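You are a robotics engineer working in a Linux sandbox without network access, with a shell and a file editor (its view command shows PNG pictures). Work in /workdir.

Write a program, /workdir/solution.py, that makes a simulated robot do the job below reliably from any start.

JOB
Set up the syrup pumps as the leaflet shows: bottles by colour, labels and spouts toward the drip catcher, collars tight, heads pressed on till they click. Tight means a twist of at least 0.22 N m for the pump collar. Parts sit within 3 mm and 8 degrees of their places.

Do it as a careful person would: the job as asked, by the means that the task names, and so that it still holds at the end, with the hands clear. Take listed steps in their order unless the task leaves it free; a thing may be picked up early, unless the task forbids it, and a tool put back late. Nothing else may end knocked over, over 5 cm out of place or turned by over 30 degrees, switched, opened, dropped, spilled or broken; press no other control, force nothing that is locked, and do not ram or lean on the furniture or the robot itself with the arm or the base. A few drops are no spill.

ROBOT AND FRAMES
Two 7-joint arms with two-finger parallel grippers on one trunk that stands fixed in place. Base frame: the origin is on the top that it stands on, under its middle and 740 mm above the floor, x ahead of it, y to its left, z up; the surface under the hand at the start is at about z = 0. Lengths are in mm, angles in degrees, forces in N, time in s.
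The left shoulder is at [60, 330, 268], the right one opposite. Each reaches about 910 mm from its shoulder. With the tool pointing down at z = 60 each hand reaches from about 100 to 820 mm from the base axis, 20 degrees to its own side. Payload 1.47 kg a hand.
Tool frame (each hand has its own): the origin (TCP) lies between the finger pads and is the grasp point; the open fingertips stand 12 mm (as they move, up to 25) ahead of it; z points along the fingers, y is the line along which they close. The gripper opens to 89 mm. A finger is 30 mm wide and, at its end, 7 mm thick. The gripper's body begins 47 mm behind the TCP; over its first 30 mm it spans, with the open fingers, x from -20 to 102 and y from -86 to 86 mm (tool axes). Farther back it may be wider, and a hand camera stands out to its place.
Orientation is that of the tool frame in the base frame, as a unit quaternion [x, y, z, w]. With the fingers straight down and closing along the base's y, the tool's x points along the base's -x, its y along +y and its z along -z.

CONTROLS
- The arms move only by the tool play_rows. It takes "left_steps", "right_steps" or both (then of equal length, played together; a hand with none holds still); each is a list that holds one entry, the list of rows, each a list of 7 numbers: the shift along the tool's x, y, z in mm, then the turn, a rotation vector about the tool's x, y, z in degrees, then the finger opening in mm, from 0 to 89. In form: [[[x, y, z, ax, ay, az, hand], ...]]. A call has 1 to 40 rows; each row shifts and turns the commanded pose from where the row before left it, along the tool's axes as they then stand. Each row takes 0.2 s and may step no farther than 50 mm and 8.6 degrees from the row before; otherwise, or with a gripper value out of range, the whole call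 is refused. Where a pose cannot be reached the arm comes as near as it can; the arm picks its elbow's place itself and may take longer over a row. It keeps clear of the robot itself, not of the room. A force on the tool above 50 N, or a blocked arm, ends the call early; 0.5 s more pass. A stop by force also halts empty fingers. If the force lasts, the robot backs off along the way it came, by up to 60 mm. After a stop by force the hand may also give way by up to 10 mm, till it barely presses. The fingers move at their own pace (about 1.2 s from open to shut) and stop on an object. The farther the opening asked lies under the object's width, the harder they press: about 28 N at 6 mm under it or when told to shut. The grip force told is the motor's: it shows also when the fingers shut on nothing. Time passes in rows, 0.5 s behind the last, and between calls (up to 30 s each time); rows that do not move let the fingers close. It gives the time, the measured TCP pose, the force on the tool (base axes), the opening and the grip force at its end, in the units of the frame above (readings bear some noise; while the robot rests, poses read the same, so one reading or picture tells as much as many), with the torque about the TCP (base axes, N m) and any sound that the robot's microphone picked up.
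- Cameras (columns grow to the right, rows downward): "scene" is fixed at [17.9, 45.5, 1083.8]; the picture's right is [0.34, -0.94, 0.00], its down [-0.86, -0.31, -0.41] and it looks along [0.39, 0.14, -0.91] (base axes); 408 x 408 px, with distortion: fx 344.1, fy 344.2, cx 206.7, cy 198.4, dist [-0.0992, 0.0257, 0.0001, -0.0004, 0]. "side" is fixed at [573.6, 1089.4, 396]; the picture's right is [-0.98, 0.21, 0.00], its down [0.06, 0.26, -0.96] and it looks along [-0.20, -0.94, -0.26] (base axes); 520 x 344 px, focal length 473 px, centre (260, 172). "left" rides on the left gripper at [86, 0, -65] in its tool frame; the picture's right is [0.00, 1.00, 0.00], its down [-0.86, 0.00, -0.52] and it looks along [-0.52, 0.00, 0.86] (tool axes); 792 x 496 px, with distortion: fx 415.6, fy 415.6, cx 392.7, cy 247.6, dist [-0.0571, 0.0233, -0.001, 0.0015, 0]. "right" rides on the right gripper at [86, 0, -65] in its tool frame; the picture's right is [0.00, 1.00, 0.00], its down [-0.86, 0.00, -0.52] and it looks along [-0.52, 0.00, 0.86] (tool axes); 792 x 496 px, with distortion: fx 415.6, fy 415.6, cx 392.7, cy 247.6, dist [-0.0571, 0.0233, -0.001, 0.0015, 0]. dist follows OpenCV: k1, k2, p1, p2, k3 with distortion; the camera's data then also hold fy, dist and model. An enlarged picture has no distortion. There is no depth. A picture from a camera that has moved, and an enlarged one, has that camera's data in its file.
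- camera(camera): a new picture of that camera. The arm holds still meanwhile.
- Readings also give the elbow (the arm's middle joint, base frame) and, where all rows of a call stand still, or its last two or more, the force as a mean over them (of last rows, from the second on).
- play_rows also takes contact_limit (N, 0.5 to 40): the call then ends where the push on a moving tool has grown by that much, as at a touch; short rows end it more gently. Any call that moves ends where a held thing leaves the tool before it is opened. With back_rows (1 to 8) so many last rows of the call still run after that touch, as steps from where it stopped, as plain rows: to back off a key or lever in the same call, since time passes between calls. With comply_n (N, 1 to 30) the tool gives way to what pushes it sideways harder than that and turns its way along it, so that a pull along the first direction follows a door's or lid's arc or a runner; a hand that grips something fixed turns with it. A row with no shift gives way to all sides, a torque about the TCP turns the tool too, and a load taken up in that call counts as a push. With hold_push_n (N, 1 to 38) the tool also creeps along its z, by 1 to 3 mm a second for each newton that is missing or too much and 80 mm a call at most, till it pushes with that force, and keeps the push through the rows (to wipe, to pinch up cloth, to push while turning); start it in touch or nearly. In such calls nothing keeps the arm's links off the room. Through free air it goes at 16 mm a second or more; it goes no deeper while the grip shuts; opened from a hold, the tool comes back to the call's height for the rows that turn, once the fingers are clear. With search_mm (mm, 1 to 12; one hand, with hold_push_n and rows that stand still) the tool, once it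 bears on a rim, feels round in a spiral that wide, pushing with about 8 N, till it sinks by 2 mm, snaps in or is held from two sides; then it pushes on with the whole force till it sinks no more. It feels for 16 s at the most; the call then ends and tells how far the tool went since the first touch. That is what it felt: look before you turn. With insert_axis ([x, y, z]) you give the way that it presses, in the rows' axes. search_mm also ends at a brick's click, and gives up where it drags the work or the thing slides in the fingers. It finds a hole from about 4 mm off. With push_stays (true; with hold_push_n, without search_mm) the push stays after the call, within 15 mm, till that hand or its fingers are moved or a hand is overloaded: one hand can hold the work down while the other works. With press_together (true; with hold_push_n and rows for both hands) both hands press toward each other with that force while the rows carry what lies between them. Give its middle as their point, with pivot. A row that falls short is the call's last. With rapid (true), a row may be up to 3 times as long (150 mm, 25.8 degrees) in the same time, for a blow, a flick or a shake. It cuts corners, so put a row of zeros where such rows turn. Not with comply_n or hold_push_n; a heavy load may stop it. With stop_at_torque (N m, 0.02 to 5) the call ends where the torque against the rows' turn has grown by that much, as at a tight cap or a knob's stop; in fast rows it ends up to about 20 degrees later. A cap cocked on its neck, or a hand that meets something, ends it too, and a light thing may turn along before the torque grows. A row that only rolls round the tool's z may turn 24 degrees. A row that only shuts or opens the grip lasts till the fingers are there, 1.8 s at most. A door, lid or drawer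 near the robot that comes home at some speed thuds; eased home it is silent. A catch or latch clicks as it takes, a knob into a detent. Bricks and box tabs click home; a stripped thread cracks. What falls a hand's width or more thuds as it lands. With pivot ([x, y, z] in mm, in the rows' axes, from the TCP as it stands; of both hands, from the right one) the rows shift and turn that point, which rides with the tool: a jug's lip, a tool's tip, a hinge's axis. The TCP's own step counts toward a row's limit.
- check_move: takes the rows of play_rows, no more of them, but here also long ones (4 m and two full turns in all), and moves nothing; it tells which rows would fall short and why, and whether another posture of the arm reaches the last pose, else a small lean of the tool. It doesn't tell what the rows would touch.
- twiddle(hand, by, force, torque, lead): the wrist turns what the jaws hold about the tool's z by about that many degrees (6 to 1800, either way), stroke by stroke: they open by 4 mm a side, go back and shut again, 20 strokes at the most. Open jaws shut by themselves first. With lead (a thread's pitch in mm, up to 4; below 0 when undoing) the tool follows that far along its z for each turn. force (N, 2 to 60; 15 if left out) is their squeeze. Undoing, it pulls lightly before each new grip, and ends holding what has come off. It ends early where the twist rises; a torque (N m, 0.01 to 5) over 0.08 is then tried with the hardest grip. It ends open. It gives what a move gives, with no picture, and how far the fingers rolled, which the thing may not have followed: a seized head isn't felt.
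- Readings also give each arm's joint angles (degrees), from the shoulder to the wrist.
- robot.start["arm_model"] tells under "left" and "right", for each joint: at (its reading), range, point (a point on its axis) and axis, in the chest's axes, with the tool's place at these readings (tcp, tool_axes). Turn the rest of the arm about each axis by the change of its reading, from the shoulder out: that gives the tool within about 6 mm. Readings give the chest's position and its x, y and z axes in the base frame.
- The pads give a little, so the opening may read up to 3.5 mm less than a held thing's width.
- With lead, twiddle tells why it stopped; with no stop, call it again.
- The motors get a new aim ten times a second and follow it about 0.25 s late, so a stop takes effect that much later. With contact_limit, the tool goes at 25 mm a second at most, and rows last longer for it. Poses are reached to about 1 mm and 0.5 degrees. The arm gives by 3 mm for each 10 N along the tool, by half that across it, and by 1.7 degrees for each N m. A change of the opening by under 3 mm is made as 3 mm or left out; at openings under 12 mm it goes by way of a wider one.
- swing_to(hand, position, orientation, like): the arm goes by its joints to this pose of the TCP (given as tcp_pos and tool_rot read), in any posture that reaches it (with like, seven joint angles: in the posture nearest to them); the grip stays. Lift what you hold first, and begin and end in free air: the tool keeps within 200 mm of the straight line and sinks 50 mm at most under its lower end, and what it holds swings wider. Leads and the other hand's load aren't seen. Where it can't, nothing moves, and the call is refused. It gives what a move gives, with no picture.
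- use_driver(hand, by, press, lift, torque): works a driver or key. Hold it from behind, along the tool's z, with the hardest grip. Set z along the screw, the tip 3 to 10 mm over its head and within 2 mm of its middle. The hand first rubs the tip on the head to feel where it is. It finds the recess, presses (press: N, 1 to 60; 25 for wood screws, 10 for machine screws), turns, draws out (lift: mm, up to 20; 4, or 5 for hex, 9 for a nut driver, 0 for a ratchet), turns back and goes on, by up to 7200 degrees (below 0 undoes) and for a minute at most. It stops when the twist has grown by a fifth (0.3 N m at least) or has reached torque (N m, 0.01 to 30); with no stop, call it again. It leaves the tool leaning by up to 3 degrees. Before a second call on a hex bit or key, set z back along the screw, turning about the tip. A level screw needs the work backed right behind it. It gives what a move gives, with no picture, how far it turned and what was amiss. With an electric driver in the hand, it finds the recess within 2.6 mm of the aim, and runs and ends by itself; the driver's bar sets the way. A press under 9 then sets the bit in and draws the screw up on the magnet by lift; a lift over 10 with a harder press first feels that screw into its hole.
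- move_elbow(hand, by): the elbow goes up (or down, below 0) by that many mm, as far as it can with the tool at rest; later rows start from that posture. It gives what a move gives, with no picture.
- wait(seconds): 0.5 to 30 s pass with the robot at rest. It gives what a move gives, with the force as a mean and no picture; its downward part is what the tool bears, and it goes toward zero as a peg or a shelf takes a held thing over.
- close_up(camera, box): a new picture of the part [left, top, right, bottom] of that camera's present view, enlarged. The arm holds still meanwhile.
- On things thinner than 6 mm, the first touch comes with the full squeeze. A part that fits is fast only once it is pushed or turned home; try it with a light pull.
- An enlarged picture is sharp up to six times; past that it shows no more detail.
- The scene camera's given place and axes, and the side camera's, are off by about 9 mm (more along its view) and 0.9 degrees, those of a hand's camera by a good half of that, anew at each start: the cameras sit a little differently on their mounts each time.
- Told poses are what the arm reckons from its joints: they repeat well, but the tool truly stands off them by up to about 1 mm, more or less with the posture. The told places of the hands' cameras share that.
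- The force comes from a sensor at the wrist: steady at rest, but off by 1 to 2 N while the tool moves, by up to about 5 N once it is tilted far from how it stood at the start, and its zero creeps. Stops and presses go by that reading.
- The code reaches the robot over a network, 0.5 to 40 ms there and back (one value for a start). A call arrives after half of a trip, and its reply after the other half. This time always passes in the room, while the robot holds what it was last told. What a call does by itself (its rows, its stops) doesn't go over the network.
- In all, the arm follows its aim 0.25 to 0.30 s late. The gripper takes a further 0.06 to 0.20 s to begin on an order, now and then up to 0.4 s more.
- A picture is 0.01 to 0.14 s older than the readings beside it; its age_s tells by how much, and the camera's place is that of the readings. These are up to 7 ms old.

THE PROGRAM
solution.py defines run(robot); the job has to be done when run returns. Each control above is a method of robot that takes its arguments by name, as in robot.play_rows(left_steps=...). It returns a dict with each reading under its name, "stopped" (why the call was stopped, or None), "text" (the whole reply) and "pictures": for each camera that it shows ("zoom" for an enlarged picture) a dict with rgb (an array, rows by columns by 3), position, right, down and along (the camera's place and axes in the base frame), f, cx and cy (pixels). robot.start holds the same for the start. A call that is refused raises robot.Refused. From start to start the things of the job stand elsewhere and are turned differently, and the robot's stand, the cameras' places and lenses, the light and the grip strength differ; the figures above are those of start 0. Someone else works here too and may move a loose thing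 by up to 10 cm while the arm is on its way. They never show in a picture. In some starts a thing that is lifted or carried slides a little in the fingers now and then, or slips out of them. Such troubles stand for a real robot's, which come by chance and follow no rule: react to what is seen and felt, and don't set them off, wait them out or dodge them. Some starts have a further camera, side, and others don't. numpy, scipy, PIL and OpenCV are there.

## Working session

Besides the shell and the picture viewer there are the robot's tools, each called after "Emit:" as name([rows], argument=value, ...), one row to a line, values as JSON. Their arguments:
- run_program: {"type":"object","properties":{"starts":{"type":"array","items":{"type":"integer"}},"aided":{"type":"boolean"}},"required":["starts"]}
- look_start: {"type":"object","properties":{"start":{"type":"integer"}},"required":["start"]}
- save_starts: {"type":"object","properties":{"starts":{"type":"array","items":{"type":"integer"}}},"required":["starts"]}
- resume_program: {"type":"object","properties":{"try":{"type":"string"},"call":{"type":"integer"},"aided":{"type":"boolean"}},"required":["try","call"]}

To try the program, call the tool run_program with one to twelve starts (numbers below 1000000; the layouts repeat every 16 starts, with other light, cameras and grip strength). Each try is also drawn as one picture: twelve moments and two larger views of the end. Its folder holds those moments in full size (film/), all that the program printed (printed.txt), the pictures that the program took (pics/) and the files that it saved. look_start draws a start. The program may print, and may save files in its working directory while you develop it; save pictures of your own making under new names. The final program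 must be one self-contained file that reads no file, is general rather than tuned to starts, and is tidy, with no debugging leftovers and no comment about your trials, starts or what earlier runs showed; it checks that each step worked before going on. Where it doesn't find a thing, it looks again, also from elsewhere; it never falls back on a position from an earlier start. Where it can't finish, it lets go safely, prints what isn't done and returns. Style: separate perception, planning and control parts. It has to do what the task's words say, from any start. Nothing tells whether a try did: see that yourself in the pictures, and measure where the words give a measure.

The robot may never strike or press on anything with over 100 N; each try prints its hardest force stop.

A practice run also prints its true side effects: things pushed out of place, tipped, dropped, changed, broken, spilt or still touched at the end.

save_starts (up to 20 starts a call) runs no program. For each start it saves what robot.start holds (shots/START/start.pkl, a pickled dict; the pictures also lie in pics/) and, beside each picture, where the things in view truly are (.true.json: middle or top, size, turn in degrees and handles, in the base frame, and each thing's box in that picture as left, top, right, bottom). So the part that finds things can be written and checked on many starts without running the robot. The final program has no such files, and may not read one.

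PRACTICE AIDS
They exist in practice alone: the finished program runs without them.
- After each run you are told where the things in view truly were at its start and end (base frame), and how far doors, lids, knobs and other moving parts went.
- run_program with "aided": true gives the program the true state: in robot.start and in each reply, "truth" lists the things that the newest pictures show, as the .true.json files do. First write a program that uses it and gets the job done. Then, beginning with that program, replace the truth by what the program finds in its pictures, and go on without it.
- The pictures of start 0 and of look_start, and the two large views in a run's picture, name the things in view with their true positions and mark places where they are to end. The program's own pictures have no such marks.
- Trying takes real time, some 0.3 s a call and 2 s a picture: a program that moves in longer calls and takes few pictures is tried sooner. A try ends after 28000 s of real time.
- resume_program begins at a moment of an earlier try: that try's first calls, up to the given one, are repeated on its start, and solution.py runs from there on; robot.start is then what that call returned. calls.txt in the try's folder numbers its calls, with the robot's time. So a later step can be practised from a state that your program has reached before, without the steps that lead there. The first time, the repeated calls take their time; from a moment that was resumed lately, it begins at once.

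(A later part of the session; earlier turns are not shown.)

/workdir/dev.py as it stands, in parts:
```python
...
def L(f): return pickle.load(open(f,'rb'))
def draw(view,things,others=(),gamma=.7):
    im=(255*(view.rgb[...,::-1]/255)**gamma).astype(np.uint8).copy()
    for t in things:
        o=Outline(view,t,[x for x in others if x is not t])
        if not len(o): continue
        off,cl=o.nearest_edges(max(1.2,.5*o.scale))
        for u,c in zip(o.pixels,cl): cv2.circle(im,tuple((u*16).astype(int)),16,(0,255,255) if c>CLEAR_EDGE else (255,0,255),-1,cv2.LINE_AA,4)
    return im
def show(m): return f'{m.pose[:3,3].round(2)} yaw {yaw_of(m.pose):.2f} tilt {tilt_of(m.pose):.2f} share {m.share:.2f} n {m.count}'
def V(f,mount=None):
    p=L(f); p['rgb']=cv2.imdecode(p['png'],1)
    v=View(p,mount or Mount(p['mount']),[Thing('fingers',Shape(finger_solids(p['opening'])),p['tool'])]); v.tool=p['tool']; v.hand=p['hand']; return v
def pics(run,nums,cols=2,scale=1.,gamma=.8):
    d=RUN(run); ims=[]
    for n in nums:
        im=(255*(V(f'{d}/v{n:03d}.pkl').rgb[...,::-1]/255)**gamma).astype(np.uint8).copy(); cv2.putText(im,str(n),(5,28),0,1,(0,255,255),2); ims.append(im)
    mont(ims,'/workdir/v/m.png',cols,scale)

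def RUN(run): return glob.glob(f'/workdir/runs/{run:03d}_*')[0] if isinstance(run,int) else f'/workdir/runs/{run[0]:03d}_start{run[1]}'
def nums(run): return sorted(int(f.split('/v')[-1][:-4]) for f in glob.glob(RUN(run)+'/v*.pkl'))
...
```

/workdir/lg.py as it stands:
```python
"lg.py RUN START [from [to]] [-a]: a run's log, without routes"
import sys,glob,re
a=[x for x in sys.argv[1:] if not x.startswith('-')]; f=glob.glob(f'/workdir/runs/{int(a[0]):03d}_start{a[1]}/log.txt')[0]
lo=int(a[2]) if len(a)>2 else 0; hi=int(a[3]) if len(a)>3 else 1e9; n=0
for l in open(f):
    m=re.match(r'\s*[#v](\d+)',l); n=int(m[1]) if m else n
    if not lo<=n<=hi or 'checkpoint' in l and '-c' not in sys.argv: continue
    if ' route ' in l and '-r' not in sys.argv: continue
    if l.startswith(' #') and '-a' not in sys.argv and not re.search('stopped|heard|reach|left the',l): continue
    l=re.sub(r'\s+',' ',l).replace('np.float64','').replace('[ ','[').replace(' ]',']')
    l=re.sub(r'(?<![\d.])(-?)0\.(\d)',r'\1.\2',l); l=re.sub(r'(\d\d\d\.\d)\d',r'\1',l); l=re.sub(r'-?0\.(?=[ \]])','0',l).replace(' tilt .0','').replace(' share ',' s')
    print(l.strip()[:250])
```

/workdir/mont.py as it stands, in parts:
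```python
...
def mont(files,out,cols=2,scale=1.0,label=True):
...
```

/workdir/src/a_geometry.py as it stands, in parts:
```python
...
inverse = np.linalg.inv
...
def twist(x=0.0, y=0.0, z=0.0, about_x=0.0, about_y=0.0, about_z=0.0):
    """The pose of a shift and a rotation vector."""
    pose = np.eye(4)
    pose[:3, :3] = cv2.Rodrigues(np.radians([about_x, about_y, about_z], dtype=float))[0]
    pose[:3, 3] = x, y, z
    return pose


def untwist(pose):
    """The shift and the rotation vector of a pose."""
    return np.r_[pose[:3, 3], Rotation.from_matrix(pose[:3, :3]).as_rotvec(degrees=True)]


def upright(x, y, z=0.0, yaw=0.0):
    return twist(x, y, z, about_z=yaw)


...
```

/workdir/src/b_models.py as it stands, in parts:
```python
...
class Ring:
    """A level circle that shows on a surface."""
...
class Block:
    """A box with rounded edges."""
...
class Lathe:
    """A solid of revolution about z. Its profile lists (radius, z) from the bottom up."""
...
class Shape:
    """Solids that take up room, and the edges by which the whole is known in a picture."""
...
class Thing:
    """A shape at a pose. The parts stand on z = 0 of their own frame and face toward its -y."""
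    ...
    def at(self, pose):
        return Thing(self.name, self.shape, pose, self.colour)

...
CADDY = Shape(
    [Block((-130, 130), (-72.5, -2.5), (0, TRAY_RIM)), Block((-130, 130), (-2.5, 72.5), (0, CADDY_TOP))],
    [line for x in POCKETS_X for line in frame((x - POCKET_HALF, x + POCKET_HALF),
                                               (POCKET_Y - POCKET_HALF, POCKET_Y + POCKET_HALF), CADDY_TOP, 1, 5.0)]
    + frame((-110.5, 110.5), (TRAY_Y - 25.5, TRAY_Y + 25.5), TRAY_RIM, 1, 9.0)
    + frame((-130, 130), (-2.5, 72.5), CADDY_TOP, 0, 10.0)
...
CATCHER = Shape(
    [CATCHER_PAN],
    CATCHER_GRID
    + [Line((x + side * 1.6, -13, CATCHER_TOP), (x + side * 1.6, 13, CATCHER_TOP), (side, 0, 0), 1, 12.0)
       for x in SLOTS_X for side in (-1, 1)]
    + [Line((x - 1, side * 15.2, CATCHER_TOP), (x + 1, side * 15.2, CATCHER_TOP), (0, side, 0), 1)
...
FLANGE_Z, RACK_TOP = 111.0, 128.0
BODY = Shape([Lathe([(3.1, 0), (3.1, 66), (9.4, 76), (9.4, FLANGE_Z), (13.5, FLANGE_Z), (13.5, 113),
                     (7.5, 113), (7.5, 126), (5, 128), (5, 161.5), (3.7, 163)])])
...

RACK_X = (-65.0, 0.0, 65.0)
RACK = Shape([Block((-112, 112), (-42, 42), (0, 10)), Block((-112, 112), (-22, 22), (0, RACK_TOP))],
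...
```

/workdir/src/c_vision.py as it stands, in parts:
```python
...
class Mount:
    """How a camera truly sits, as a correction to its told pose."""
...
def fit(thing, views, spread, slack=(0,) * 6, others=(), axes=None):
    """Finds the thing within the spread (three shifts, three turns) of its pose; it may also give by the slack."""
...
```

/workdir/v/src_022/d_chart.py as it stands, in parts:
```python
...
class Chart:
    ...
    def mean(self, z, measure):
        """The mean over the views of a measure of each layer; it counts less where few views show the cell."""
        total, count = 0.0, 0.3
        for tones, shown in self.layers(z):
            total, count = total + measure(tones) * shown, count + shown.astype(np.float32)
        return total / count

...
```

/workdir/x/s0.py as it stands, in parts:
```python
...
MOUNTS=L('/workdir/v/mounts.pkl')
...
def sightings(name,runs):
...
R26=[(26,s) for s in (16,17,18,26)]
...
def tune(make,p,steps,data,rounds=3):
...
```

View /workdir/v/m.png

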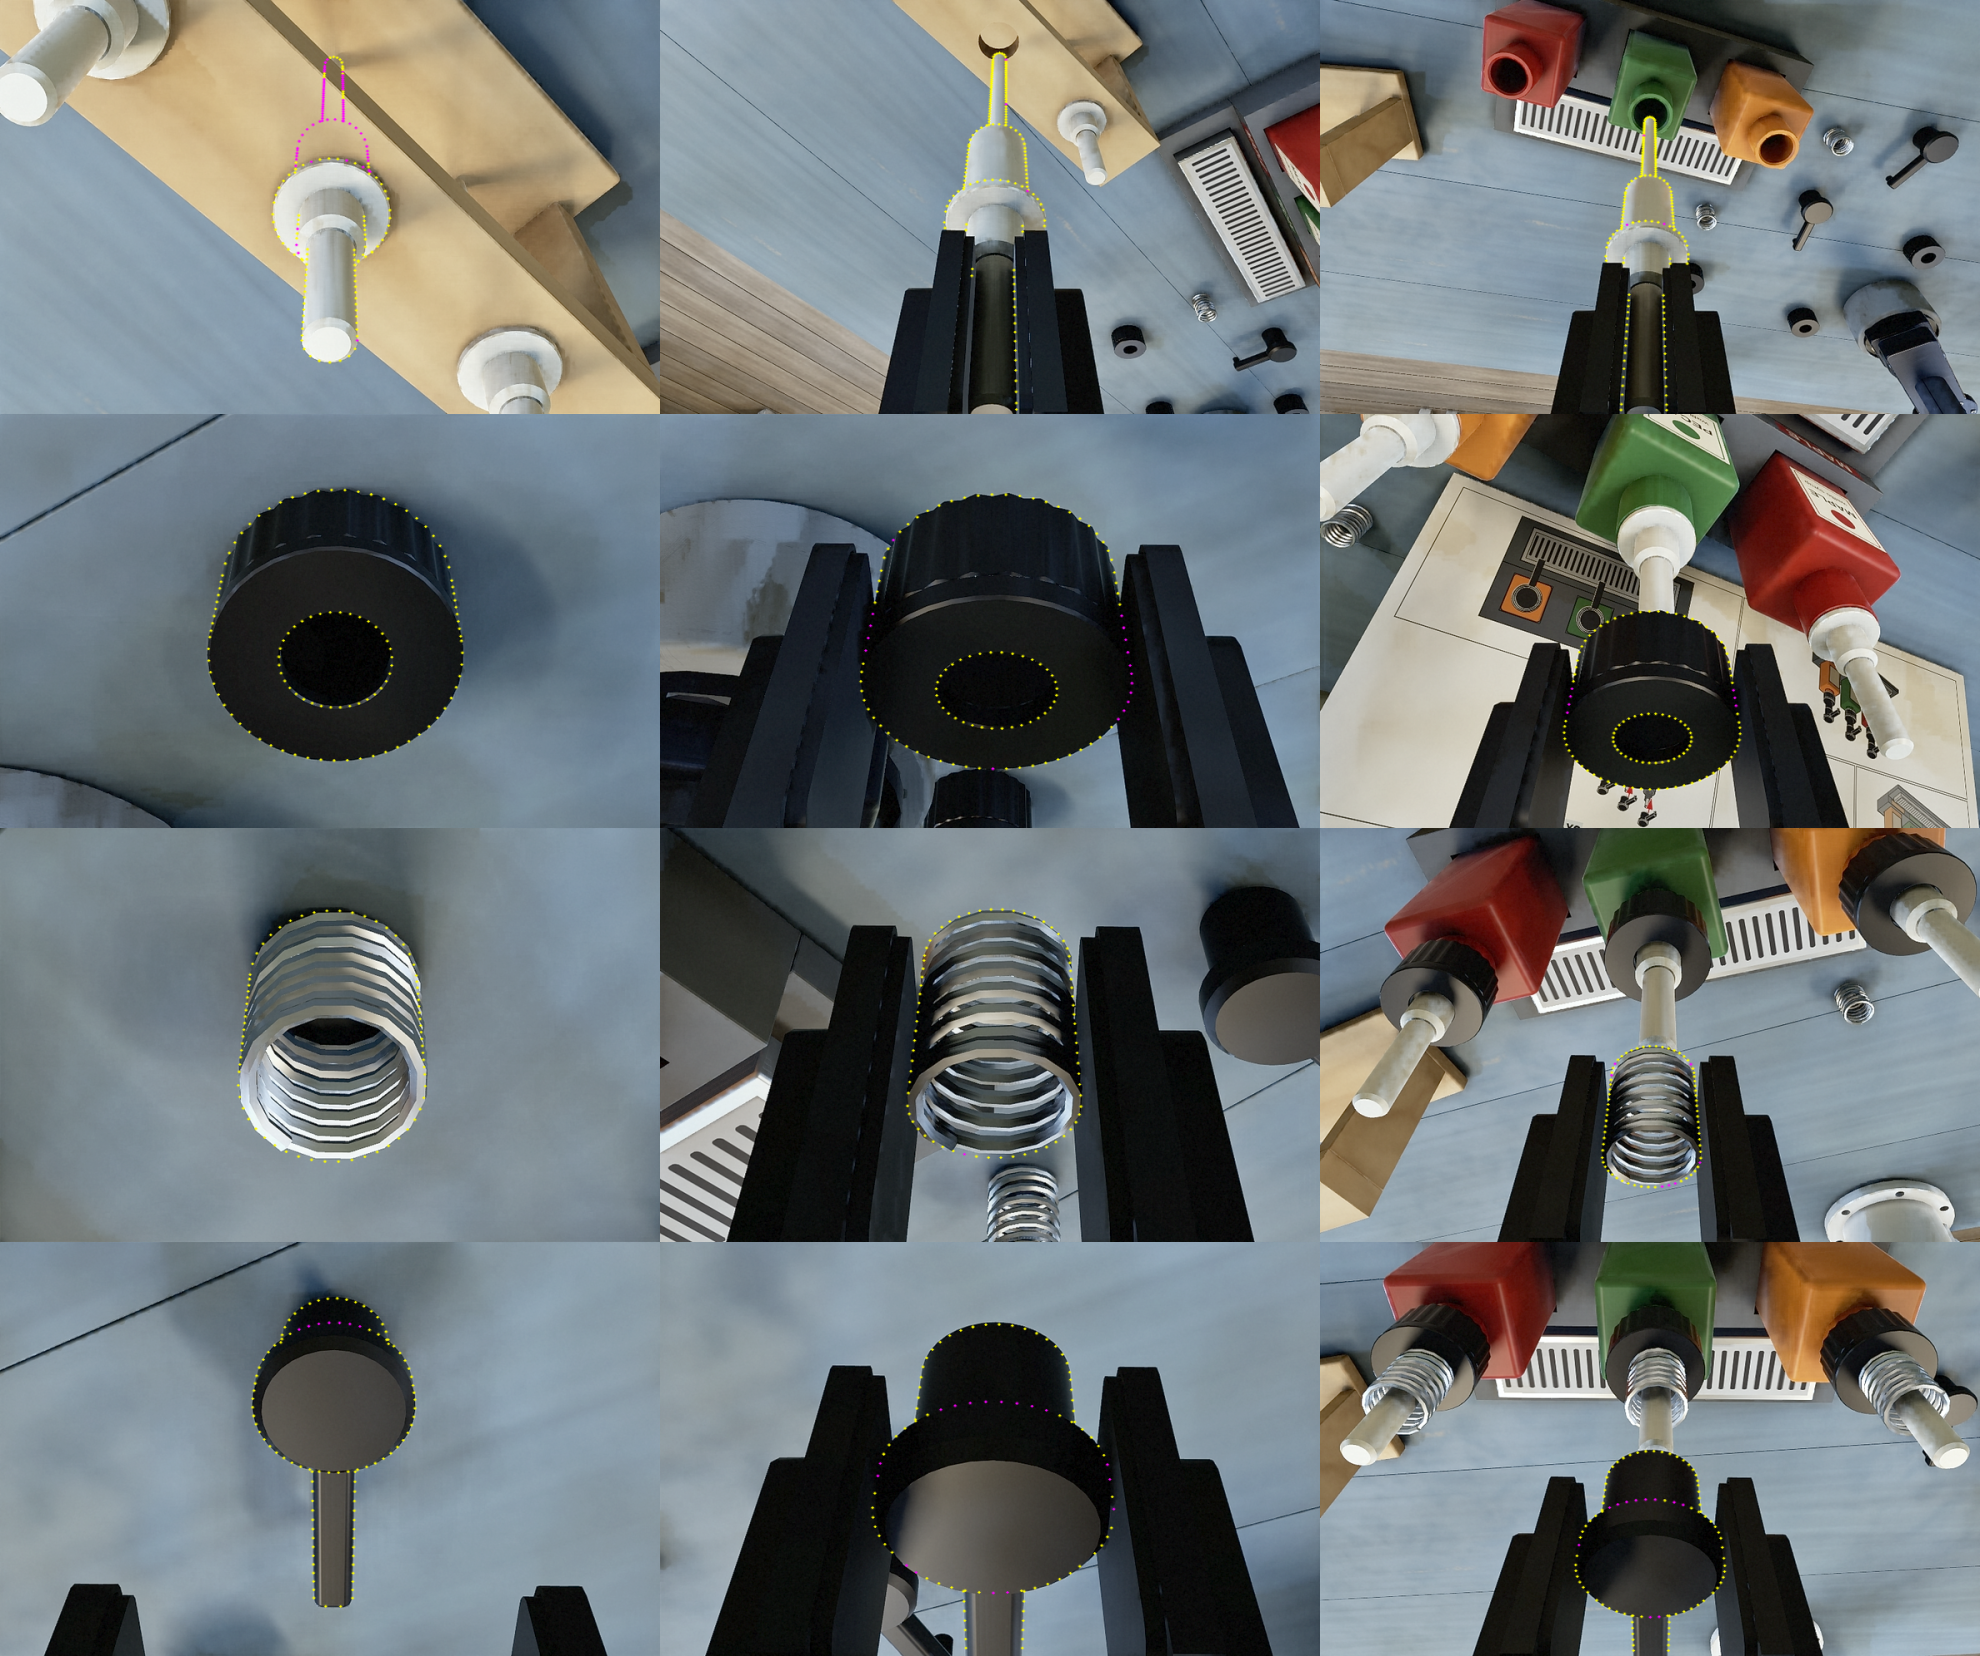

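```bash
cd /workdir/x; cat > s3.py <<'E'
from s0 import *
name=sys.argv[1]
def body(tube,z1,z2,r,fl,flz,r2,z3,stem,top,tr): return Shape([Lathe([(tube, 0), (tube, z1), (r, z2), (r, 111), (fl, 111), (fl, flz),(r2, flz), (r2, z3), (stem, 128), (stem, top-1.5), (tr, top)])],[Ring(tr,top,count=16)])
def collar(r,h,rt,ht,ri,zi): return Shape([Lathe([(r, 0), (r, h), (rt, ht)], sign=1)], [Ring(ri, ht, 1),Ring(rt,ht)])
def spring(r,lo,hi): return Shape([Lathe([(r, lo), (r, hi)], step=1.5)])
def head(r,z1,R,z2,rt,top,w,ln,s0,s1): return Shape([Lathe([(r, 0), (r, z1), (R, z1), (R, z2), (rt, top)], sign=1),Block((-w, w), (-ln, -12), (s0, s1), 1.0, sign=1, step=2.5)],[Ring(rt,top)])
make,p,st=dict(body=(body,[3.1,66,76,9.4,13.5,113,7.5,126,5,163,3.7],[.2,2,2,.2,.2,.4,.2,.8,.2,.6,.2]),
 collar=(collar,[18.4,19,17.8,19.6,8.2,0],[.2,.4,.2,.4,.2,0]),spring=(spring,[10.2,.5,23],[.2,.6,.6]),
 head=(head,[12,19.5,16,25,14,27,4.5,56,17.2,24.4],[.2,.6,.2,.6,.2,.4,.2,.6,.6,.6]))[name]
data=[]; hand=[]
for kind,v,pose in sightings(name,R26):
    if kind=='in hand':
        pose=v.tool@v.raw['load'][1]; hand.append((v,pose))
        if len(hand)%2: data.append([v,fit(Thing('b',make(*p),pose),[v],(1.5,1.5,0,0,0,0)).pose,(2,2,.3,.3,.3,2)])
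    elif pose[2,3]<1 and name!='body': data.append([v,fit(Thing('b',make(*p),pose),[v],(1.5,1.5,0,0,0,0)).pose,(2,2,.3,0,0,2)])
    elif name=='body' and v.raw['load'] is None and 0: pass
print(len(data)); p=tune(make,p,st,data)
out=[]
for v,pose in hand:
    pinch=v.tool@twist(z=15); m=fit(Thing('b',make(*p),pose),[v],(4,0,4,0,6,0),(0,.5,0,.5,0,.5),axes=pinch)
    d=untwist(inverse(pinch)@m.pose@inverse(pose)@pinch); out.append(np.r_[d,m.share*10])
    if abs(d[[2,4]]).max()>2: print(v.tag,out[-1])
print(np.mean(out,0),np.std(out,0))
E
for n in body collar; do python3 s3.py $n > ../v/$n.txt & done; wait; for n in spring head; do python3 s3.py $n > ../v/$n.txt & done; wait; tail -n 30 ../v/{body,collar,spring,head}.txt
```

```text
==> ../v/body.txt <==
9
[3.1, 66, 76, 9.4, 13.5, 113, 7.5, 126, 5, 163, 3.7] 0.6521690558214622
[3.1, 76.0, 76, 9.6, 13.5, 114.2, 7.5, 127.6, 5.6, 163, 3.9] 0.826
[3.0, 75.0, 76, 9.6, 13.5, 114.4, 7.6, 127.6, 5.6, 163, 3.8] 0.839
[3.05, 75.0, 76.5, 9.65, 13.5, 114.4, 7.6, 127.6, 5.6, 163, 3.8] 0.874
[-0.1  0.   0.1  0.   0.  -0.   9.2] [0.5 0.2 0.4 0.1 0.1 0.  0.5]

==> ../v/collar.txt <==
19
[18.4, 19, 17.8, 19.6, 8.2, 0] 0.5476456022008682
[18.6, 19, 18.2, 19.6, 8.4, 0] 0.702
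[18.5, 19.2, 18.2, 19.6, 8.4, 0] 0.729
[18.5, 19.3, 18.2, 19.6, 8.35, 0] 0.734
[-0.4 -0.1  0.2 -0.   0.   0.   8.5] [0.5 0.2 0.2 0.  0.2 0.  0.5]

==> ../v/spring.txt <==
21
[10.2, 0.5, 23] 0.6371030874157325
[10.2, 2.3, 23] 0.685
[10.3, 2.6, 23] 0.691
[10.3, 2.3, 22.85] 0.703
(17, 377) [-0.1 -0.3  0.4  0.  -4.   0.   9. ]
(18, 414) [ 0.   0.2  0.5 -0.  -5.3  0.   9.7]
(18, 417) [-0.6  0.1  0.4 -0.1 -5.1 -0.   9.4]
(18, 421) [-1.1  0.1  0.3 -0.1 -4.2 -0.   9.4]
(26, 315) [ 0.1  0.1  0.1 -0.1 -3.9 -0.   9.4]
(26, 332) [ 1.   0.   0.4 -0.  -2.  -0.   9.6]
[-0.1 -0.   0.3 -0.  -1.6 -0.   9.5] [0.6 0.2 0.4 0.  1.9 0.  0.3]

==> ../v/head.txt <==
28
[12, 19.5, 16, 25, 14, 27, 4.5, 56, 17.2, 24.4] 0.6026559325275923
[12.2, 19.5, 16, 25, 14, 27.4, 4.3, 56, 17.8, 24.4] 0.717
[12.1, 19.8, 16, 25.3, 14, 27.4, 4.4, 56.3, 18.1, 24.4] 0.768
[12.05, 19.95, 16, 25.3, 14, 27.5, 4.4, 56.75, 18.1, 24.55] 0.774
(26, 491) [ 1.6 -0.  -2.1 -0.  -0.8  0.1  8. ]
(26, 495) [ 0.3 -0.4 -0.1  0.1  2.3 -0.1  6.2]
[ 0.4 -0.1 -0.5 -0.  -0.1  0.1  8.1] [0.5 0.2 0.5 0.1 0.6 0.3 0.6]
```

```bash
cd /workdir; python3 - <<'E'
p='src/b_models.py'; s=open(p).read()
a=s.index('BODY = Shape'); b=s.index('RACK_X =')
s=s[:a]+'''BODY = Shape([Lathe([(3.05, 0), (3.05, 75.5), (9.65, 76.5), (9.65, FLANGE_Z), (13.5, FLANGE_Z), (13.5, 114.4),
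                     (7.6, 114.4), (7.6, 127.6), (5.6, 128), (5.6, 161.5), (3.8, 163)])], [Ring(3.8, 163, count=16)])

COLLAR = Shape([Lathe([(18.5, 0), (18.5, 19.3), (18.2, 19.6)], sign=1)], [Ring(8.35, 19.6, 1), Ring(18.2, 19.6)])

SPRING = Shape([Lathe([(10.3, 2), (10.3, 22.9)], step=1.5)])

HEAD = Shape([Lathe([(12.05, 0), (12.05, 20), (16, 20), (16, 25.3), (14, 27.5)], sign=1),
              Block((-4.4, 4.4), (-56.7, -12), (18.1, 24.5), 1.0, sign=1, step=2.5)], [Ring(14, 27.5)])

'''+s[b:]
open(p,'w').write(s)
E
python3 lg.py 26 17 556 572 -a | cut -c1-150; python3 lg.py 26 17 266 274 -a| cut -c1-200;  python3 lg.py 26 17 382 389 -a| cut -c1-200; grep -h snap runs/026*/log.txt | cut -c1-75
```

```text
v556 sight head [[378.5 12.77 175.7] yaw -139.6 s.92 n 107] [-.79 -1.36 -1.27 0 0 .31]
v556 placed head 2 (((433.0 82.00 184.0) -140.0 0 (170.0 198.0)))
v556 step (fasten head 2)
#558 1176s l 2r at [377.9 11.9 266.5] F[.4 .3 -.9] T[-.02 .06 -.02] op 50.5/.1 J[26, -5, 18, 116, 2, 69, -2]
#559 1178s l 1r at [378. 11.9 266.4] F[.5 .3 -.8] T[-.03 .07 -.03] op .0/22.7 J[26, -5, 18, 116, 2, 69, -2]
#560 1182s l 17r {'contact_limit': 4} at [378.6 11.4 227.8] F[.5 .4 -.2] T[-.04 .09 -.02] op .0/22.1 J[26, -3, 18, 121, 1, 63, -1] {'stopped': 'row 16
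#561 1183s l 2r at [378.8 11.2 227.8] F[.1 .7 3.] T[.01 .12 -.02] op .0/21.9 J[26, -3, 18, 121, 1, 63, -1]
#562 1184s l 2r at [378.8 11. 227.8] F[-.3 1.2 7.5] T[.06 .14 -.02] op .0/22.4 J[26, -4, 18, 121, 1, 63, -1]
#563 1184s l 2r at [379.4 10.8 227.7] F[-1.2 .9 10.5] T[.06 .17 -.03] op .0/22.7 J[26, -4, 18, 121, 1, 62, -1]
#564 1186s l 2r at [379.4 10.4 227.6] F[-.9 1.6 14.8] T[.09 .18 -.02] op .0/21.6 J[26, -4, 18, 121, 1, 62, -1]
#565 1186s l 2r at [379.3 10.7 227.2] F[-1.7 1.8 17.4] T[.09 .19 -.02] op .0/21.7 J[26, -4, 18, 121, 1, 62, -1]
#566 1187s l 2r at [379.3 10.6 226.9] F[-2.4 2.1 20.5] T[.12 .24 -.01] op .0/22.2 J[26, -4, 18, 121, 1, 62, -1]
#567 1188s l 2r at [379. 10.9 226.4] F[-2.5 2.5 24.] T[.14 .26 -.02] op .0/21.8 J[26, -4, 18, 122, 1, 62, -1]
#568 1189s l 2r at [379.2 10.9 225.9] F[-3. 2.9 25.8] T[.14 .26 -.02] op .0/22.2 J[26, -4, 18, 122, 1, 62, -1]
#569 1190s l 2r at [378.2 11.9 221.3] F[.2 .4 .5] T[0 .09 -.02] op .0/22.1 J[26, -4, 18, 122, 1, 61, -1] {'stopped': 'row 2: passed its limit at 50 N 
#570 1192s l 5r at [379. 11.4 235.6] F[.5 .1 -1.] T[.01 .07 -.02] op .0/22.6 J[26, -4, 18, 120, 1, 64, -1]
#571 1194s l 6r at [378.8 11.1 272.9] F[.6 .1 -.8] T[0 .09 -.02] op 59.5/.1 J[26, -5, 18, 115, 2, 70, -2]
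v572 sight head [[378.7 12.64 168.9] yaw -139.5 s.92 n 106] [-.83 -1.15 -1.01 0 0 .46]
v572 fastened (((433.0 82.00 184.0) -140.0 0 (170.0 198.0)))
v266 plan <collar [78. -70 0] 0> left t120 l12 [2. -3. 30] 2 9.18
#268 621s l 21r at [87.1 -88.8 103.3] F[.2 .1 -.9] T[-.01 .04 0] op 52.0/.1 J[43, 12, 42, 127, -3, 55, 27]
v269 sight collar [[77.97 -70.19 0] yaw .00 s.95 n 110] [.22 .13 0 0 0 0]
#270 622s l 2r at [86.1 -84.8 84.4] F[0 .2 -.9] T[-.01 .01 -.01] op 52.0/.0 J[43, 13, 42, 129, -5, 52, 28]
#271 626s l 14r {'contact_limit': 6} at [80.4 -74.3 29.] F[.2 .2 -.8] T[-.01 .03 -.01] op 52.0/.0 J[46, 20, 38, 132, -11, 43, 33]
#272 627s l 1r at [80.4 -74.3 29.] F[.2 .2 -.8] T[-.02 .04 0] op 27.2/.1 J[46, 20, 38, 132, -11, 43, 33]
#273 628s l 1r at [80.4 -74.3 29.] F[.2 .2 -.8] T[-.03 .03 0] op 52.0/.1 J[46, 20, 38, 132, -11, 43, 33]
v273 SETBACK the fingers did not close on the collar
#274 631s l 10r at [80.6 -74.7 159.] F[.4 .3 -1.] T[-.03 .06 0] op 52.0/.1 J[41, 1, 44, 126, 5, 64, 22]
v382 sight spring [[509.2 121.2 143.6] yaw 25.05 s.98 n 44] [.47 -.26 -.98 0 0 0]
v382 placed spring 0 (((510.0 122.0 157.0) 164.0 0 (145.0 169.0)))
v382 step (install spring)
v383 plan <spring [440 -144. 0] 0> left t45 l0 [0 0 32.] 2 5.39
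#385 899s l 23r at [439.3 -143.1 106.9] F[0 -.1 -.9] T[.02 .01 -.03] op 36.5/.0 J[22, 40, 38, 90, -27, 60, -68]
v386 sight spring [[439.6 -144.7 0] yaw .00 s.93 n 72] [-.62 -1.04 0 0 0 0]
#387 900s l 2r at [439.3 -145.1 87.] F[.2 -.1 -.8] T[.02 .03 -.02] op 36.5/.2 J[23, 41, 37, 90, -28, 58, -67]
#388 903s l 14r {'contact_limit': 6} at [438.9 -144.4 50.9] F[.2 0 -1.2] T[.01 .05 -.02] op 36.5/.1 J[23, 45, 36, 91, -31, 54, -65] {'stopped': 'row 11: touch'}
v388 SETBACK the fingers met something beside the spring
#389 906s l 10r at [438.1 -143.7 181.4] F[.2 -.1 -1.] T[.01 .04 -.03] op 36.5/.0 J[21, 35, 41, 85, -24, 69, -70]
 #483 1033s l 2r  at [444.9  66.5 221.3] F[-0.8  1.7 14.5] T[ 0.1   0.17 -0
 #518 1080s l 2r  at [509.2 122.6 221. ] F[-1.7  0.7 21.9] T[ 0.02  0.18 -0
 #569 1190s l 2r  at [378.2  11.9 221.3] F[0.2 0.4 0.5] T[ 0.    0.09 -0.02
 #531 1087s l 2r  at [245.7 223.8 221.7] F[-3.3 -0.6 22. ] T[ 0.1  -0.06 -0
 #701 1305s l 2r  at [292.6 294.3 221.9] F[-2.6  1.1 13.5] T[ 0.1  -0.13 -0
 #734 1356s l 2r  at [199.1 151.9 221.7] F[-3.6  1.8 19.3] T[ 0.05 -0.13 -0
 #370 840s l 2r  at [395.1 159.  221.8] F[-2.   2.  17.6] T[0.1  0.13 0.05]
 #402 889s l 2r  at [322.9 204.9 221.9] F[-1.9  0.8 17.2] T[0.07 0.14 0.03]
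 #525 1111s l 2r  at [465.1 112.7 222.3] F[-1.   0.6 11.6] T[0.06 0.17 0.05
```

```bash
cd /workdir; python3 lg.py 26 18 80 112 | cut -c1-220; echo; python3 lg.py 26 18 538 552 -a -r | cut -c1-260; echo;  python3 lg.py 26 18 606 620 -r | cut -c1-220; python3 lg.py 26 18 675 700 -r | cut -c1-200; echo; python3 lg.py 26 26 406 422 -a -r | cut -c1-260;  python3 lg.py 26 26 483 510 -r | cut -c1-200
```

```text
v81 tags (5.60 83.73 18.89)
v81 label orange {0: -.02, 90: -.16, 270: -.13}
v81 label green {0: -.25, 90: -.12, 180: -.02}
v81 label red {0: .03, 90: -.03, 180: 1.03}
v81 step (install catcher)
v85 plan <catcher [255. -185. 0] 45> left t0 l0 [0 0 32.] None 53.35
v88 sight catcher [[253.8 -184.7 0] yaw 44.89 s.91 n 193] [-.66 .7 0 0 0 -.2]
v93 in hand catcher [[253.0 -186.2 59.07] yaw 44.47 tilt .1 s.98 n 164] [.88 .29 .65 .01 -.06 .45] (((255.0 -185.0 69.00) -135.0 0 (60.00 77.00)))
v96 in hand catcher [[550.0 400.4 59.34] yaw 90.05 tilt .2 s.99 n 165] [-.15 -.03 .2 .03 -.11 .02] (((551.0 402.0 69.00) -90.00 0 (60.00 78.00)))
#97 153s l 16r {'contact_limit': 4} at [551.6 401.7 32.6] F[.3 -.1 -.2] T[.1 0 -.03] op 50.0/24.3 J[-33, 25, 24, 122, -18, 36, -86] {'stopped': 'row 16: touch'}
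v99 step (install catcher)
v100 plan <catcher [550 400 0] 90> left t180 l24 [76. 0 33.] 1 43.91
v103 sight catcher [[550.8 403.2 0] yaw 90.16 s.86 n 220] [3.2 -.83 0 0 0 .16]
v108 in hand catcher [[549.5 426.6 53.99] yaw 90.32 tilt .1 s.89 n 220] [.48 -.25 .31 -.15 .04 -.11] (((550.0 426.0 63.00) -90.00 0 (55.00 72.00)))
v111 in hand catcher [[186.5 262.5 39.91] yaw 56.66 tilt .2 s.86 n 220] [-.14 -.01 .24 -.03 .03 .03] (((186.0 261.0 50.00) -123.0 0 (41.00 59.00)))
v111 sight caddy [[217.6 244.4 0] yaw -122.9 s.37 n 141] [-1.52 -2.57 0 0 0 .5]
v111 SETBACK the caddy is not where it was

v538 sight head [[128.8 -157.3 0] yaw -39.05 s.91 n 102] [-.56 -.96 0 0 0 .13]
#539 1100s l 2r at [128.7 -156.6 88.8] F[-1.1 -.5 -.1] T[.09 -.18 -.03] op 48.0/.1 J[38, 21, 45, 122, -21, 45, 148]
#540 1104s l 14r {'contact_limit': 6} at [128.1 -157.3 34.8] F[-.6 -.2 0] T[.06 -.11 -.05] op 48.0/.1 J[43, 28, 39, 122, -28, 38, 153]
#541 1106s l 1r at [128.1 -157.3 34.8] F[-1. -.4 .2] T[.07 -.17 -.05] op 31.5/24.3 J[43, 28, 39, 122, -28, 38, 153]
#542 1107s l 5r at [128.5 -157.9 94.9] F[-.8 -.3 -.2] T[.06 -.14 -.05] op 31.5/24.8 J[39, 20, 44, 121, -20, 46, 147]
v543 in hand head [[128.2 -157.4 59.96] yaw -38.85 tilt .9 s.74 n 108] [.4 .09 -.09 0 .82 -.19] (((154.0 -106.0 14.00) -130.0 0 (.00 28.00)))
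v544 cannot 27 [129. -158. 177.] left hand would fall short: row 2, 3, 4 (row 2: the arm would meet the other arm; short by 41.0 mm and .0 degrees; another posture of the arm reaches the last pose)
v545 cannot 31 [129. -158. 175.] left hand would fall short: row 2, 3, 4, 5, 6 (row 2: the arm would meet the other arm; short by 40.0 mm and .0 degrees; another posture of the arm reaches the last pose)
v546 cannot 27 [129. -158. 177.] left hand would fall short: row 2, 3, 4 (row 2: the arm would meet the other arm; short by 41.0 mm and .0 degrees; another posture of the arm reaches the last pose)
v547 cannot 31 [129. -158. 175.] left hand would fall short: row 2, 3, 4, 5, 6 (row 2: the arm would meet the other arm; short by 40.0 mm and .0 degrees; another posture of the arm reaches the last pose)
v548 cannot 27 [129. -158. 177.] left hand would fall short: row 2, 3, 4 (row 2: the arm would meet the other arm; short by 41.0 mm and .0 degrees; another posture of the arm reaches the last pose)
v548 no route [293.0 295.2 236.7]
v548 SETBACK the left arm has no clear way
#549 1112s l 10r at [128.3 -157.6 135.4] F[-.9 -.1 -.2] T[.03 -.16 -.05] op 31.5/24.6 J[37, 15, 47, 120, -14, 51, 143] {'left hand out of reach, approached as far as the arm can': 'row 4 (row 4: the arm would meet the other arm; short by 14.0 mm and 
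#551 1113s l 3r at [129.6 -156.7 93.9] F[-.8 -.4 -.3] T[.07 -.13 -.04] op 31.5/24.2 J[37, 21, 46, 122, -20, 45, 147]
v552 in hand head [[129.3 -156.6 59.01] yaw -38.76 tilt .4 s.78 n 108] [.06 -.02 -.07 -.02 .26 -.08] (((154.0 -106.0 14.00) -130.0 0 (.00 28.00)))

v607 sight head [[129.6 -157.4 0] yaw -38.75 s.90 n 103] [-.64 -1.16 0 0 0 .17]
v612 in hand head [[129.8 -157.2 60.21] yaw -38.75 tilt .8 s.81 n 108] [1.05 -.04 -.07 -.05 .76 .03] (((154.0 -106.0 14.00) -130.0 0 (.00 28.00)))
v613 cannot 27 [130 -157. 177.] left hand would fall short: row 2, 3, 4 (row 2: the arm would meet the other arm; short by 40.0 mm and .0 degrees; another posture of the arm reaches the last pose)
v614 cannot 31 [130 -157. 175.] left hand would fall short: row 2, 3, 4, 5, 6 (row 2: the arm would meet the other arm; short by 39.0 mm and .0 degrees; another posture of the arm reaches the last pose)
v615 cannot 27 [130 -157. 177.] left hand would fall short: row 2, 3, 4 (row 2: the arm would meet the other arm; short by 40.0 mm and .0 degrees; another posture of the arm reaches the last pose)
v616 cannot 31 [130 -157. 175.] left hand would fall short: row 2, 3, 4, 5, 6 (row 2: the arm would meet the other arm; short by 39.0 mm and .0 degrees; another posture of the arm reaches the last pose)
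v617 cannot 27 [130 -157. 177.] left hand would fall short: row 2, 3, 4 (row 2: the arm would meet the other arm; short by 40.0 mm and .0 degrees; another posture of the arm reaches the last pose)
v617 no route [292.9 295.7 236.3]
v617 SETBACK the left arm has no clear way
#618 1196s l 10r at [129.9 -157.8 137.6] F[-1.1 0 -.4] T[.02 -.18 -.05] op 31.5/21.8 J[38, 15, 46, 119, -14, 51, 143] {'left hand out of reach, approached as far as the arm can': 'row 4 (row 4: the arm would meet the oth
v675 plan <head [129. -157. 0] -39> left t-90 l12 [0 4. 34.] 0 12.93
v678 sight head [[128.5 -157.7 0] yaw -38.79 s.91 n 108] [-.46 -.71 0 0 0 .19]
v683 in hand head [[135.7 -147.8 57.44] yaw -38.85 tilt 1.0 s.72 n 110] [.13 -.06 .03 -.02 .93 .11] (((154.0 -106.0 14.00) -130.0 0 (.00 28.00)))
v686 in hand head [[292.2 295.0 202.4] yaw -122.8 tilt .4 s.68 n 110] [-.04 0 .01 0 .41 -.02] (((230.0 235.0 183.0) -124.0 0 (169.0 198.0)))
v686 slid head [[293.0 294.5 203.6] yaw -122.6 tilt .3 s.72 n 110] [.83 .01 -1.45 -.04 -.3 -.29]
v686 sight body [[293.2 293.8 27.] yaw 26.85 s.79 n 28] [-1.09 -.49 0 0 0 0]
#688 1288s l 10r {'contact_limit': 3} at [296.3 291.8 217.6] F[-1.3 0 -.6] T[.03 -.22 -.07] op 31.5/24.4 J[22, -36, -7, 148, -8, 80, -14] {'stopped': 'row 7: touch'}
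v688 lowered [-.08 .14 12.84 -.04 .42 .09] [-1.3 0 -.6]
v689 pressed [.01 1.81 4.33 .1 .35 .1] [-2.3 .7 11.4]
v692 sight head [[292.6 293.9 174.8] yaw -123.0 s.91 n 108] [.32 .17 -2.18 0 0 -.03]
v692 placed head 0 (((230.0 235.0 184.0) -124.0 0 (169.0 198.0)))
v692 step (fasten head 0)
#696 1301s l 17r {'contact_limit': 4} at [292.1 294.7 227.3] F[-1.2 .1 .2] T[.02 -.17 -.03] op .0/23.5 J[15, -50, -6, 156, -4, 74, -2] {'stopped': 'row 17: touch'}

v406 cannot 36 [13. -175. 247.] left hand would fall short: row 14, 15, 16, 17, 18, 19, 20, 21, 22, 23, 24, 25, 26, 27, 28, 29, 30, 31, 32, 33, 34, 35, 36 (row 14: the arm would meet the other arm; short by 6.0 mm and 2.0 degrees; another posture of 
v406 not possible <head [32. -208. 0] -180> left t120 l24 [4. -6. 36.] 28.19 True
v407 plan <head [32. -208. 0] -180> left t60 l34 [-5. -8. 36.] None 34.18
#409 910s l 20r at [57.4 -162.3 97.8] F[1.6 .2 -.7] T[-.08 .26 -.07] op 48.1/.2 J[28, 15, 64, 142, 58, 4, 92]
v410 sight head [[32.01 -209.4 0] yaw 178.1 s.75 n 105] [-.31 1.94 0 0 0 -2.34]
#411 911s l 2r at [53.6 -175.5 81.6] F[1.8 .2 -.7] T[-.07 .28 -.08] op 48.1/.0 J[34, 21, 58, 139, 52, 2, 92]
#412 915s l 14r {'contact_limit': 6} at [37.9 -201.5 36.4] F[1.5 .1 -.4] T[-.06 .23 -.06] op 48.1/.0 J[44, 34, 51, 133, 49, -7, 92]
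#413 917s l 1r at [37.9 -201.5 36.4] F[1.3 .2 -.5] T[-.06 .22 -.05] op 31.2/27.3 J[44, 34, 51, 133, 49, -7, 91]
#414 918s l 5r at [55. -172.4 85.8] F[1.4 -.1 -.6] T[-.03 .21 -.07] op 31.2/27.2 J[32, 20, 60, 140, 54, 3, 91]
v415 in hand head [[51.1 -179.8 49.32] yaw 178.2 tilt .6 s.50 n 102] [.26 .54 -.07 -.02 .64 -.01] (((313.0 187.0 184.0) -33.00 0 (170.0 198.0)))
v415 slid head [[51.34 -179.5 48.82] yaw 178.1 tilt 3.7 s.67 n 104] [-.09 .49 .82 -.17 3.79 .13]
v415 no route [158.0 -126.2 83.66]
#417 928s l 36r at [367.3 587.6 399.5] F[.4 -.3 -.3] T[.04 .08 .04] op 31.2/28.0 J[-26, -13, -12, 102, -3, 91, 122]
#418 928s l 0r {'swing': 1} at [366.2 586.8 400.5] F[.5 -.4 -.3] T[.05 .1 .04] op 31.2/27.8 J[-41, -13, 1, 103, 0, 91, 120]
v418 no route [158.0 -126.2 83.66]
v418 SETBACK the left arm has no clear way
#419 931s l 10r at [365.9 586.7 529.7] F[.2 .1 -.5] T[-.01 .05 .04] op 31.2/27.4 J[-40, -1, 0, 66, 0, 115, 120]
#421 938s l 32r at [60.4 -168.5 79.5] F[1.5 .2 -.9] T[-.09 .23 -.06] op 31.2/27.5 J[25, 27, 68, 139, 69, -2, 73]
v422 in hand head [[55.16 -177.7 43.17] yaw 178.5 tilt .6 s.71 n 104] [0 .07 .04 0 -.52 .02] (((313.0 187.0 184.0) -33.00 0 (170.0 198.0)))
v486 sight head [[35.28 -206.6 0] yaw 179.8 s.78 n 105] [-.94 2.45 0 0 0 .55]
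v491 in hand head [[53.04 -176.1 49.75] yaw 179.8 tilt .8 s.62 n 103] [.02 .58 -.06 -.02 .86 -.05] (((313.0 187.0 184.0) -33.00 0 (170.0 198.0)))
v491 slid head [[53.05 -176.1 49.5] yaw 179.8 tilt 1.7 s.74 n 104] [-.12 .57 .33 -.1 1.76 .05]
v495 in hand head [[169.3 -131.2 47.35] yaw -89.98 tilt .2 s.66 n 104] [-.02 .03 .01 0 .16 -.01] (((313.0 187.0 184.0) -33.00 0 (170.0 198.0)))
v495 slid head [[169.3 -131.2 47.34] yaw -89.98 tilt .1 s.66 n 104] [-.04 .03 .03 0 .13 0]
#496 1068s l 16r {'contact_limit': 4} at [190.6 -143.8 33.9] F[2.2 -.9 -.2] T[.1 .22 .04] op 31.7/27.3 J[55, 21, 26, 133, -89, 35, -52] {'stopped': 'row 16: touch'}
v498 step (install head)
v499 plan <head [200 -150 0] -90> left t-120 l0 [0 0 34.] 2 2.16
v502 sight head [[198.1 -148.0 0] yaw -91.67 s.92 n 106] [-1.96 -1.87 0 0 0 -1.67]
v507 in hand head [[197.6 -147.8 60.25] yaw -91.77 tilt .5 s.72 n 87] [.04 .49 -.21 -.01 -.06 .05] (((385.0 142.0 184.0) -33.00 0 (170.0 198.0)))
v510 in hand head [[464.0 113.5 202.0] yaw -33.30 tilt .1 s.79 n 87] [.23 0 -.14 .06 .27 -.01] (((385.0 142.0 184.0) -33.00 0 (170.0 198.0)))
v510 sight body [[465.8 112.6 27.] yaw 11.47 s.96 n 23] [.49 -.08 0 0 0 0]
```

```bash
cd /workdir/x; cat > s4.py <<'E'
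from s0 import *
ims=[]
for run,n,cp in (((26,16),92,(281.6,254.4,0,-28.8)),((26,18),111,(219,241.8,0,-123.2)),((26,17),None,(424,92,0,-140.4)),((26,26),None,(376.1,132,0,-33.35))):
    if n is None: n=[s[1].tag[1] for s in sightings('caddy',[run])][0]
    p=L(f'{RUN(run)}/v{n:03d}.pkl'); v=V(f'{RUN(run)}/v{n:03d}.pkl',Mount(MOUNTS[run]))
    c=Thing('catcher',CATCHER,v.tool@p['load'][1]); c.pose=fit(c,[v],(3,3,3,0,0,0),(0,0,0,.5,.5,.5)).pose
    t=Thing('caddy',CADDY,upright(*cp)); m=fit(t,[v],(3,3,0,0,0,1.5),others=[c]); print(show(m),cp)
    ims.append(draw(v,[t.at(m.pose),c],[c]))
mont(ims,'/workdir/v/m.png',2,1.)
E
python3 s4.py; cd ..; grep "stock" runs/026_start17/log.txt | grep -o "<\(spring\|collar\)[^>]*>" | tr -s ' ' | tr '\n' ' '; echo;  grep "stock" runs/026_start18/log.txt | grep -o "<\(spring\)[^>]*>" | tr -s ' ' | tr '\n' ' '
```

```text
[280.5 254.5  -0. ] yaw -28.78 tilt 0.00 share 0.91 n 89 (281.6, 254.4, 0, -28.8)
[218.6 242.   -0. ] yaw -123.33 tilt 0.00 share 0.83 n 136 (219, 241.8, 0, -123.2)
[423.1  91.7   0. ] yaw -140.60 tilt 0.00 share 0.66 n 76 (424, 92, 0, -140.4)
[376.7 132.4   0. ] yaw -33.39 tilt 0.00 share 0.93 n 98 (376.1, 132, 0, -33.35)
<collar [197. 182. 0.] 0> <collar [40. 98. 0.] 0> <collar [ 78. -70. 0.] 0> <spring [276. -40. 0.] 0> <spring [ 440. -144. -0.] 0> <spring [269. 116. 0.] -0> <collar [ 38. -116. 0.] 0> <spring [ 440. -144. 0.] 0> <spring [276. -40. 0.] 0> <spring [269. 115. 0.] 0> <spring [ 440. -144. -0.] 0> 
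<spring [397. -0. 0.] -0> <spring [317. 15. 0.] -0> <spring [129. 70. 0.] -0> <spring [397. -0. 0.] -0> <spring [317. 15. 0.] -0> <spring [129. 70. 0.] 0> <spring [ 68. 118. 0.] -0> 
```

View /workdir/v/m.png

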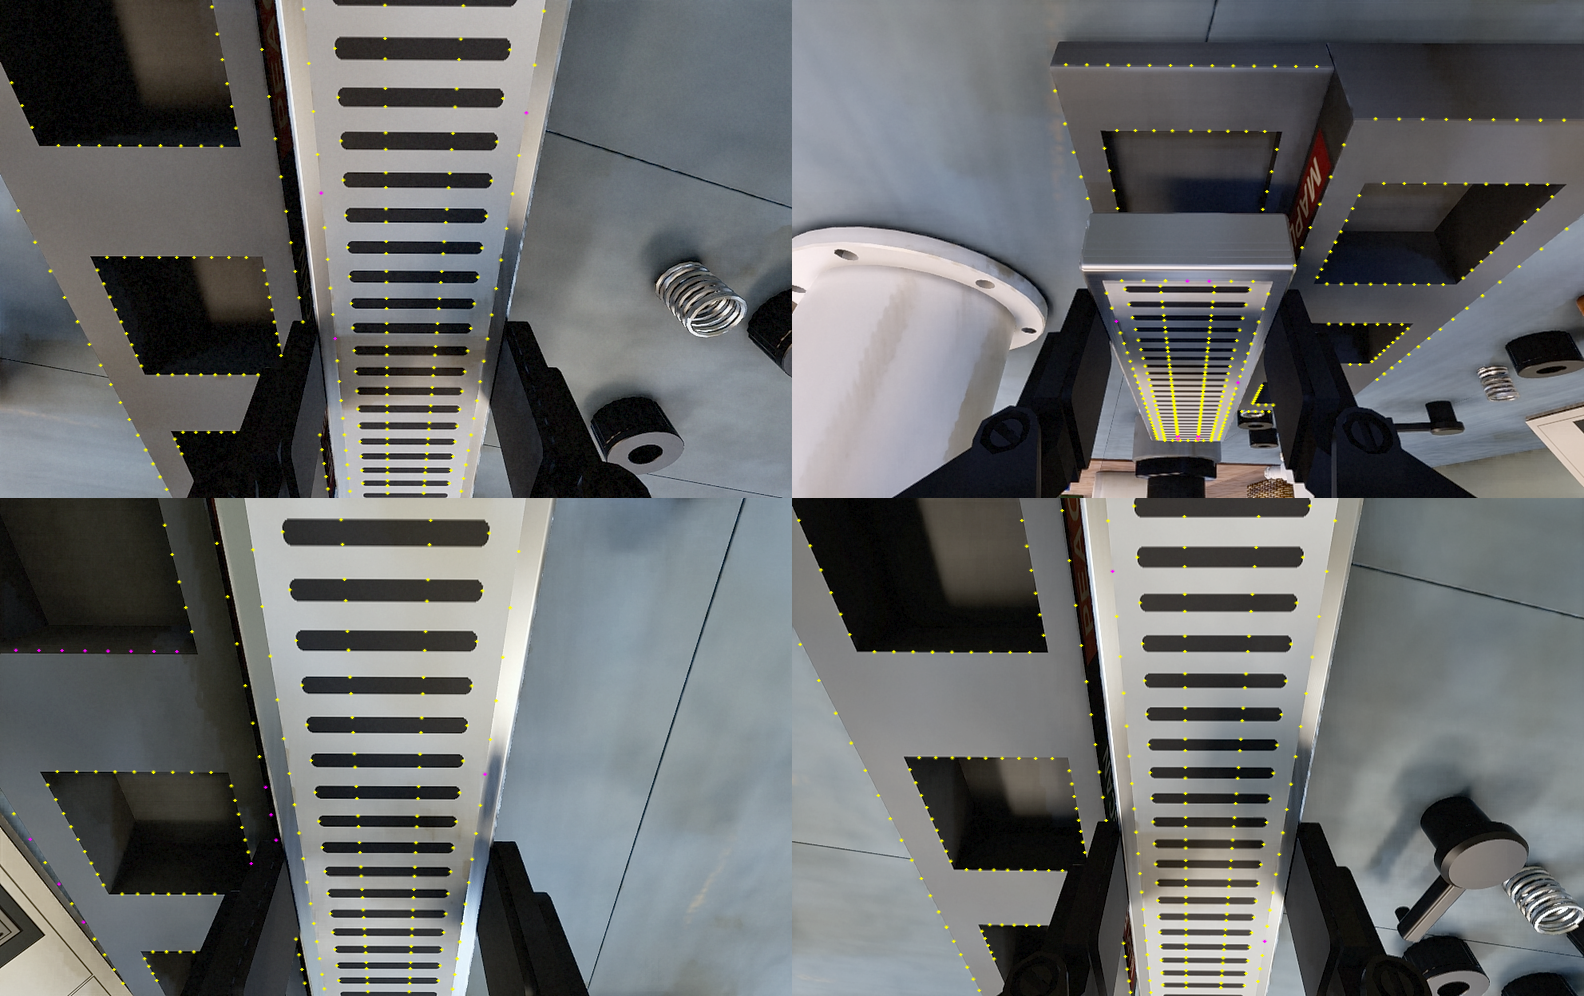

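```bash
cd /workdir; grep "stock" runs/026_start17/log.txt | tail -1 | tr -s ' '| cut -c1-900; python3 lg.py 26 17 445 470 -a | cut -c1-200 | grep -A8 " plan"; grep "#388" runs/026_start17/log.txt; grep -n "^388\|^ *388" runs/026_start17/calls.txt | cut -c1-300; cat > x/t.py <<'E'
from s0 import *
n=[n for n in nums((26,17)) if n>389][:17]
pics((26,17),[386]+n[7:10],2,.8)
E
cd x; python3 t.py
```

```text
 v437 stock (<head [218. 10. 0.] -136> <head [ 223. -116. 0.] -159> <head [ 60. -178. 0.] 24> <spring [ 440. -144. -0.] 0>) (<leaflet [584. 83. -0.] -136> <wall [584. 83. -0.] -136> <jar [1009. 321. 0.] 0> <rack [602. 379. -0.] 51>)
v455 plan <head [223. -116. 0] -159> left t-90 l0 [0 0 34.] 1 1.83
#457 996s l 14r at [222.8 -115. 110.4] F[.5 .2 -.7] T[-.02 .08 -.03] op 47.5/.0 J[61, 10, 9, 126, -2, 44, 2]
v458 sight head [[223.2 -115.5 0] yaw -159.6 s.93 n 105] [.09 -.27 0 0 0 -.35]
#459 998s l 2r at [223.5 -115. 89.6] F[.5 0 -.7] T[.01 .07 -.03] op 47.5/.0 J[61, 12, 9, 126, -3, 41, 2]
#460 1001s l 14r {'contact_limit': 6} at [222.8 -115.2 34.3] F[.6 -.2 -.7] T[.05 .08 -.03] op 47.5/.1 J[64, 20, 6, 128, -4, 33, 3]
#461 1003s l 1r at [223. -115.2 35.7] F[.7 -.3 -.6] T[.04 .11 -.03] op 31.5/27.9 J[64, 19, 6, 128, -4, 33, 3]
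#462 1004s l 5r at [222.9 -115.4 95.2] F[.6 .1 -1.1] T[-.01 .08 -.04] op 31.5/27.4 J[63, 12, 7, 126, -2, 42, 2]
v463 in hand head [[223.2 -116.3 59.62] yaw -159.6 tilt .4 s.80 n 89] [-.65 .35 -.05 .02 .51 -.02] (((216.0 -97.00 74.00) -160.0 0 (60.00 88.00)))
#465 1008s l 14r at [445.7 67.4 237.2] F[.6 -.1 -1.] T[.03 .09 -.03] op 31.5/27.2 J[42, 0, -8, 116, 0, 65, -16]
 #388 903s l 14r {'contact_limit': 6} at [ 438.9 -144.4   50.9] F[ 0.2  0.  -1.2] T[ 0.01  0.05 -0.02] op 36.5/0.1 J[23, 45, 36, 91, -31, 54, -65] {'stopped': 'row 11: touch'}
388:388 902.9 s play_rows
```

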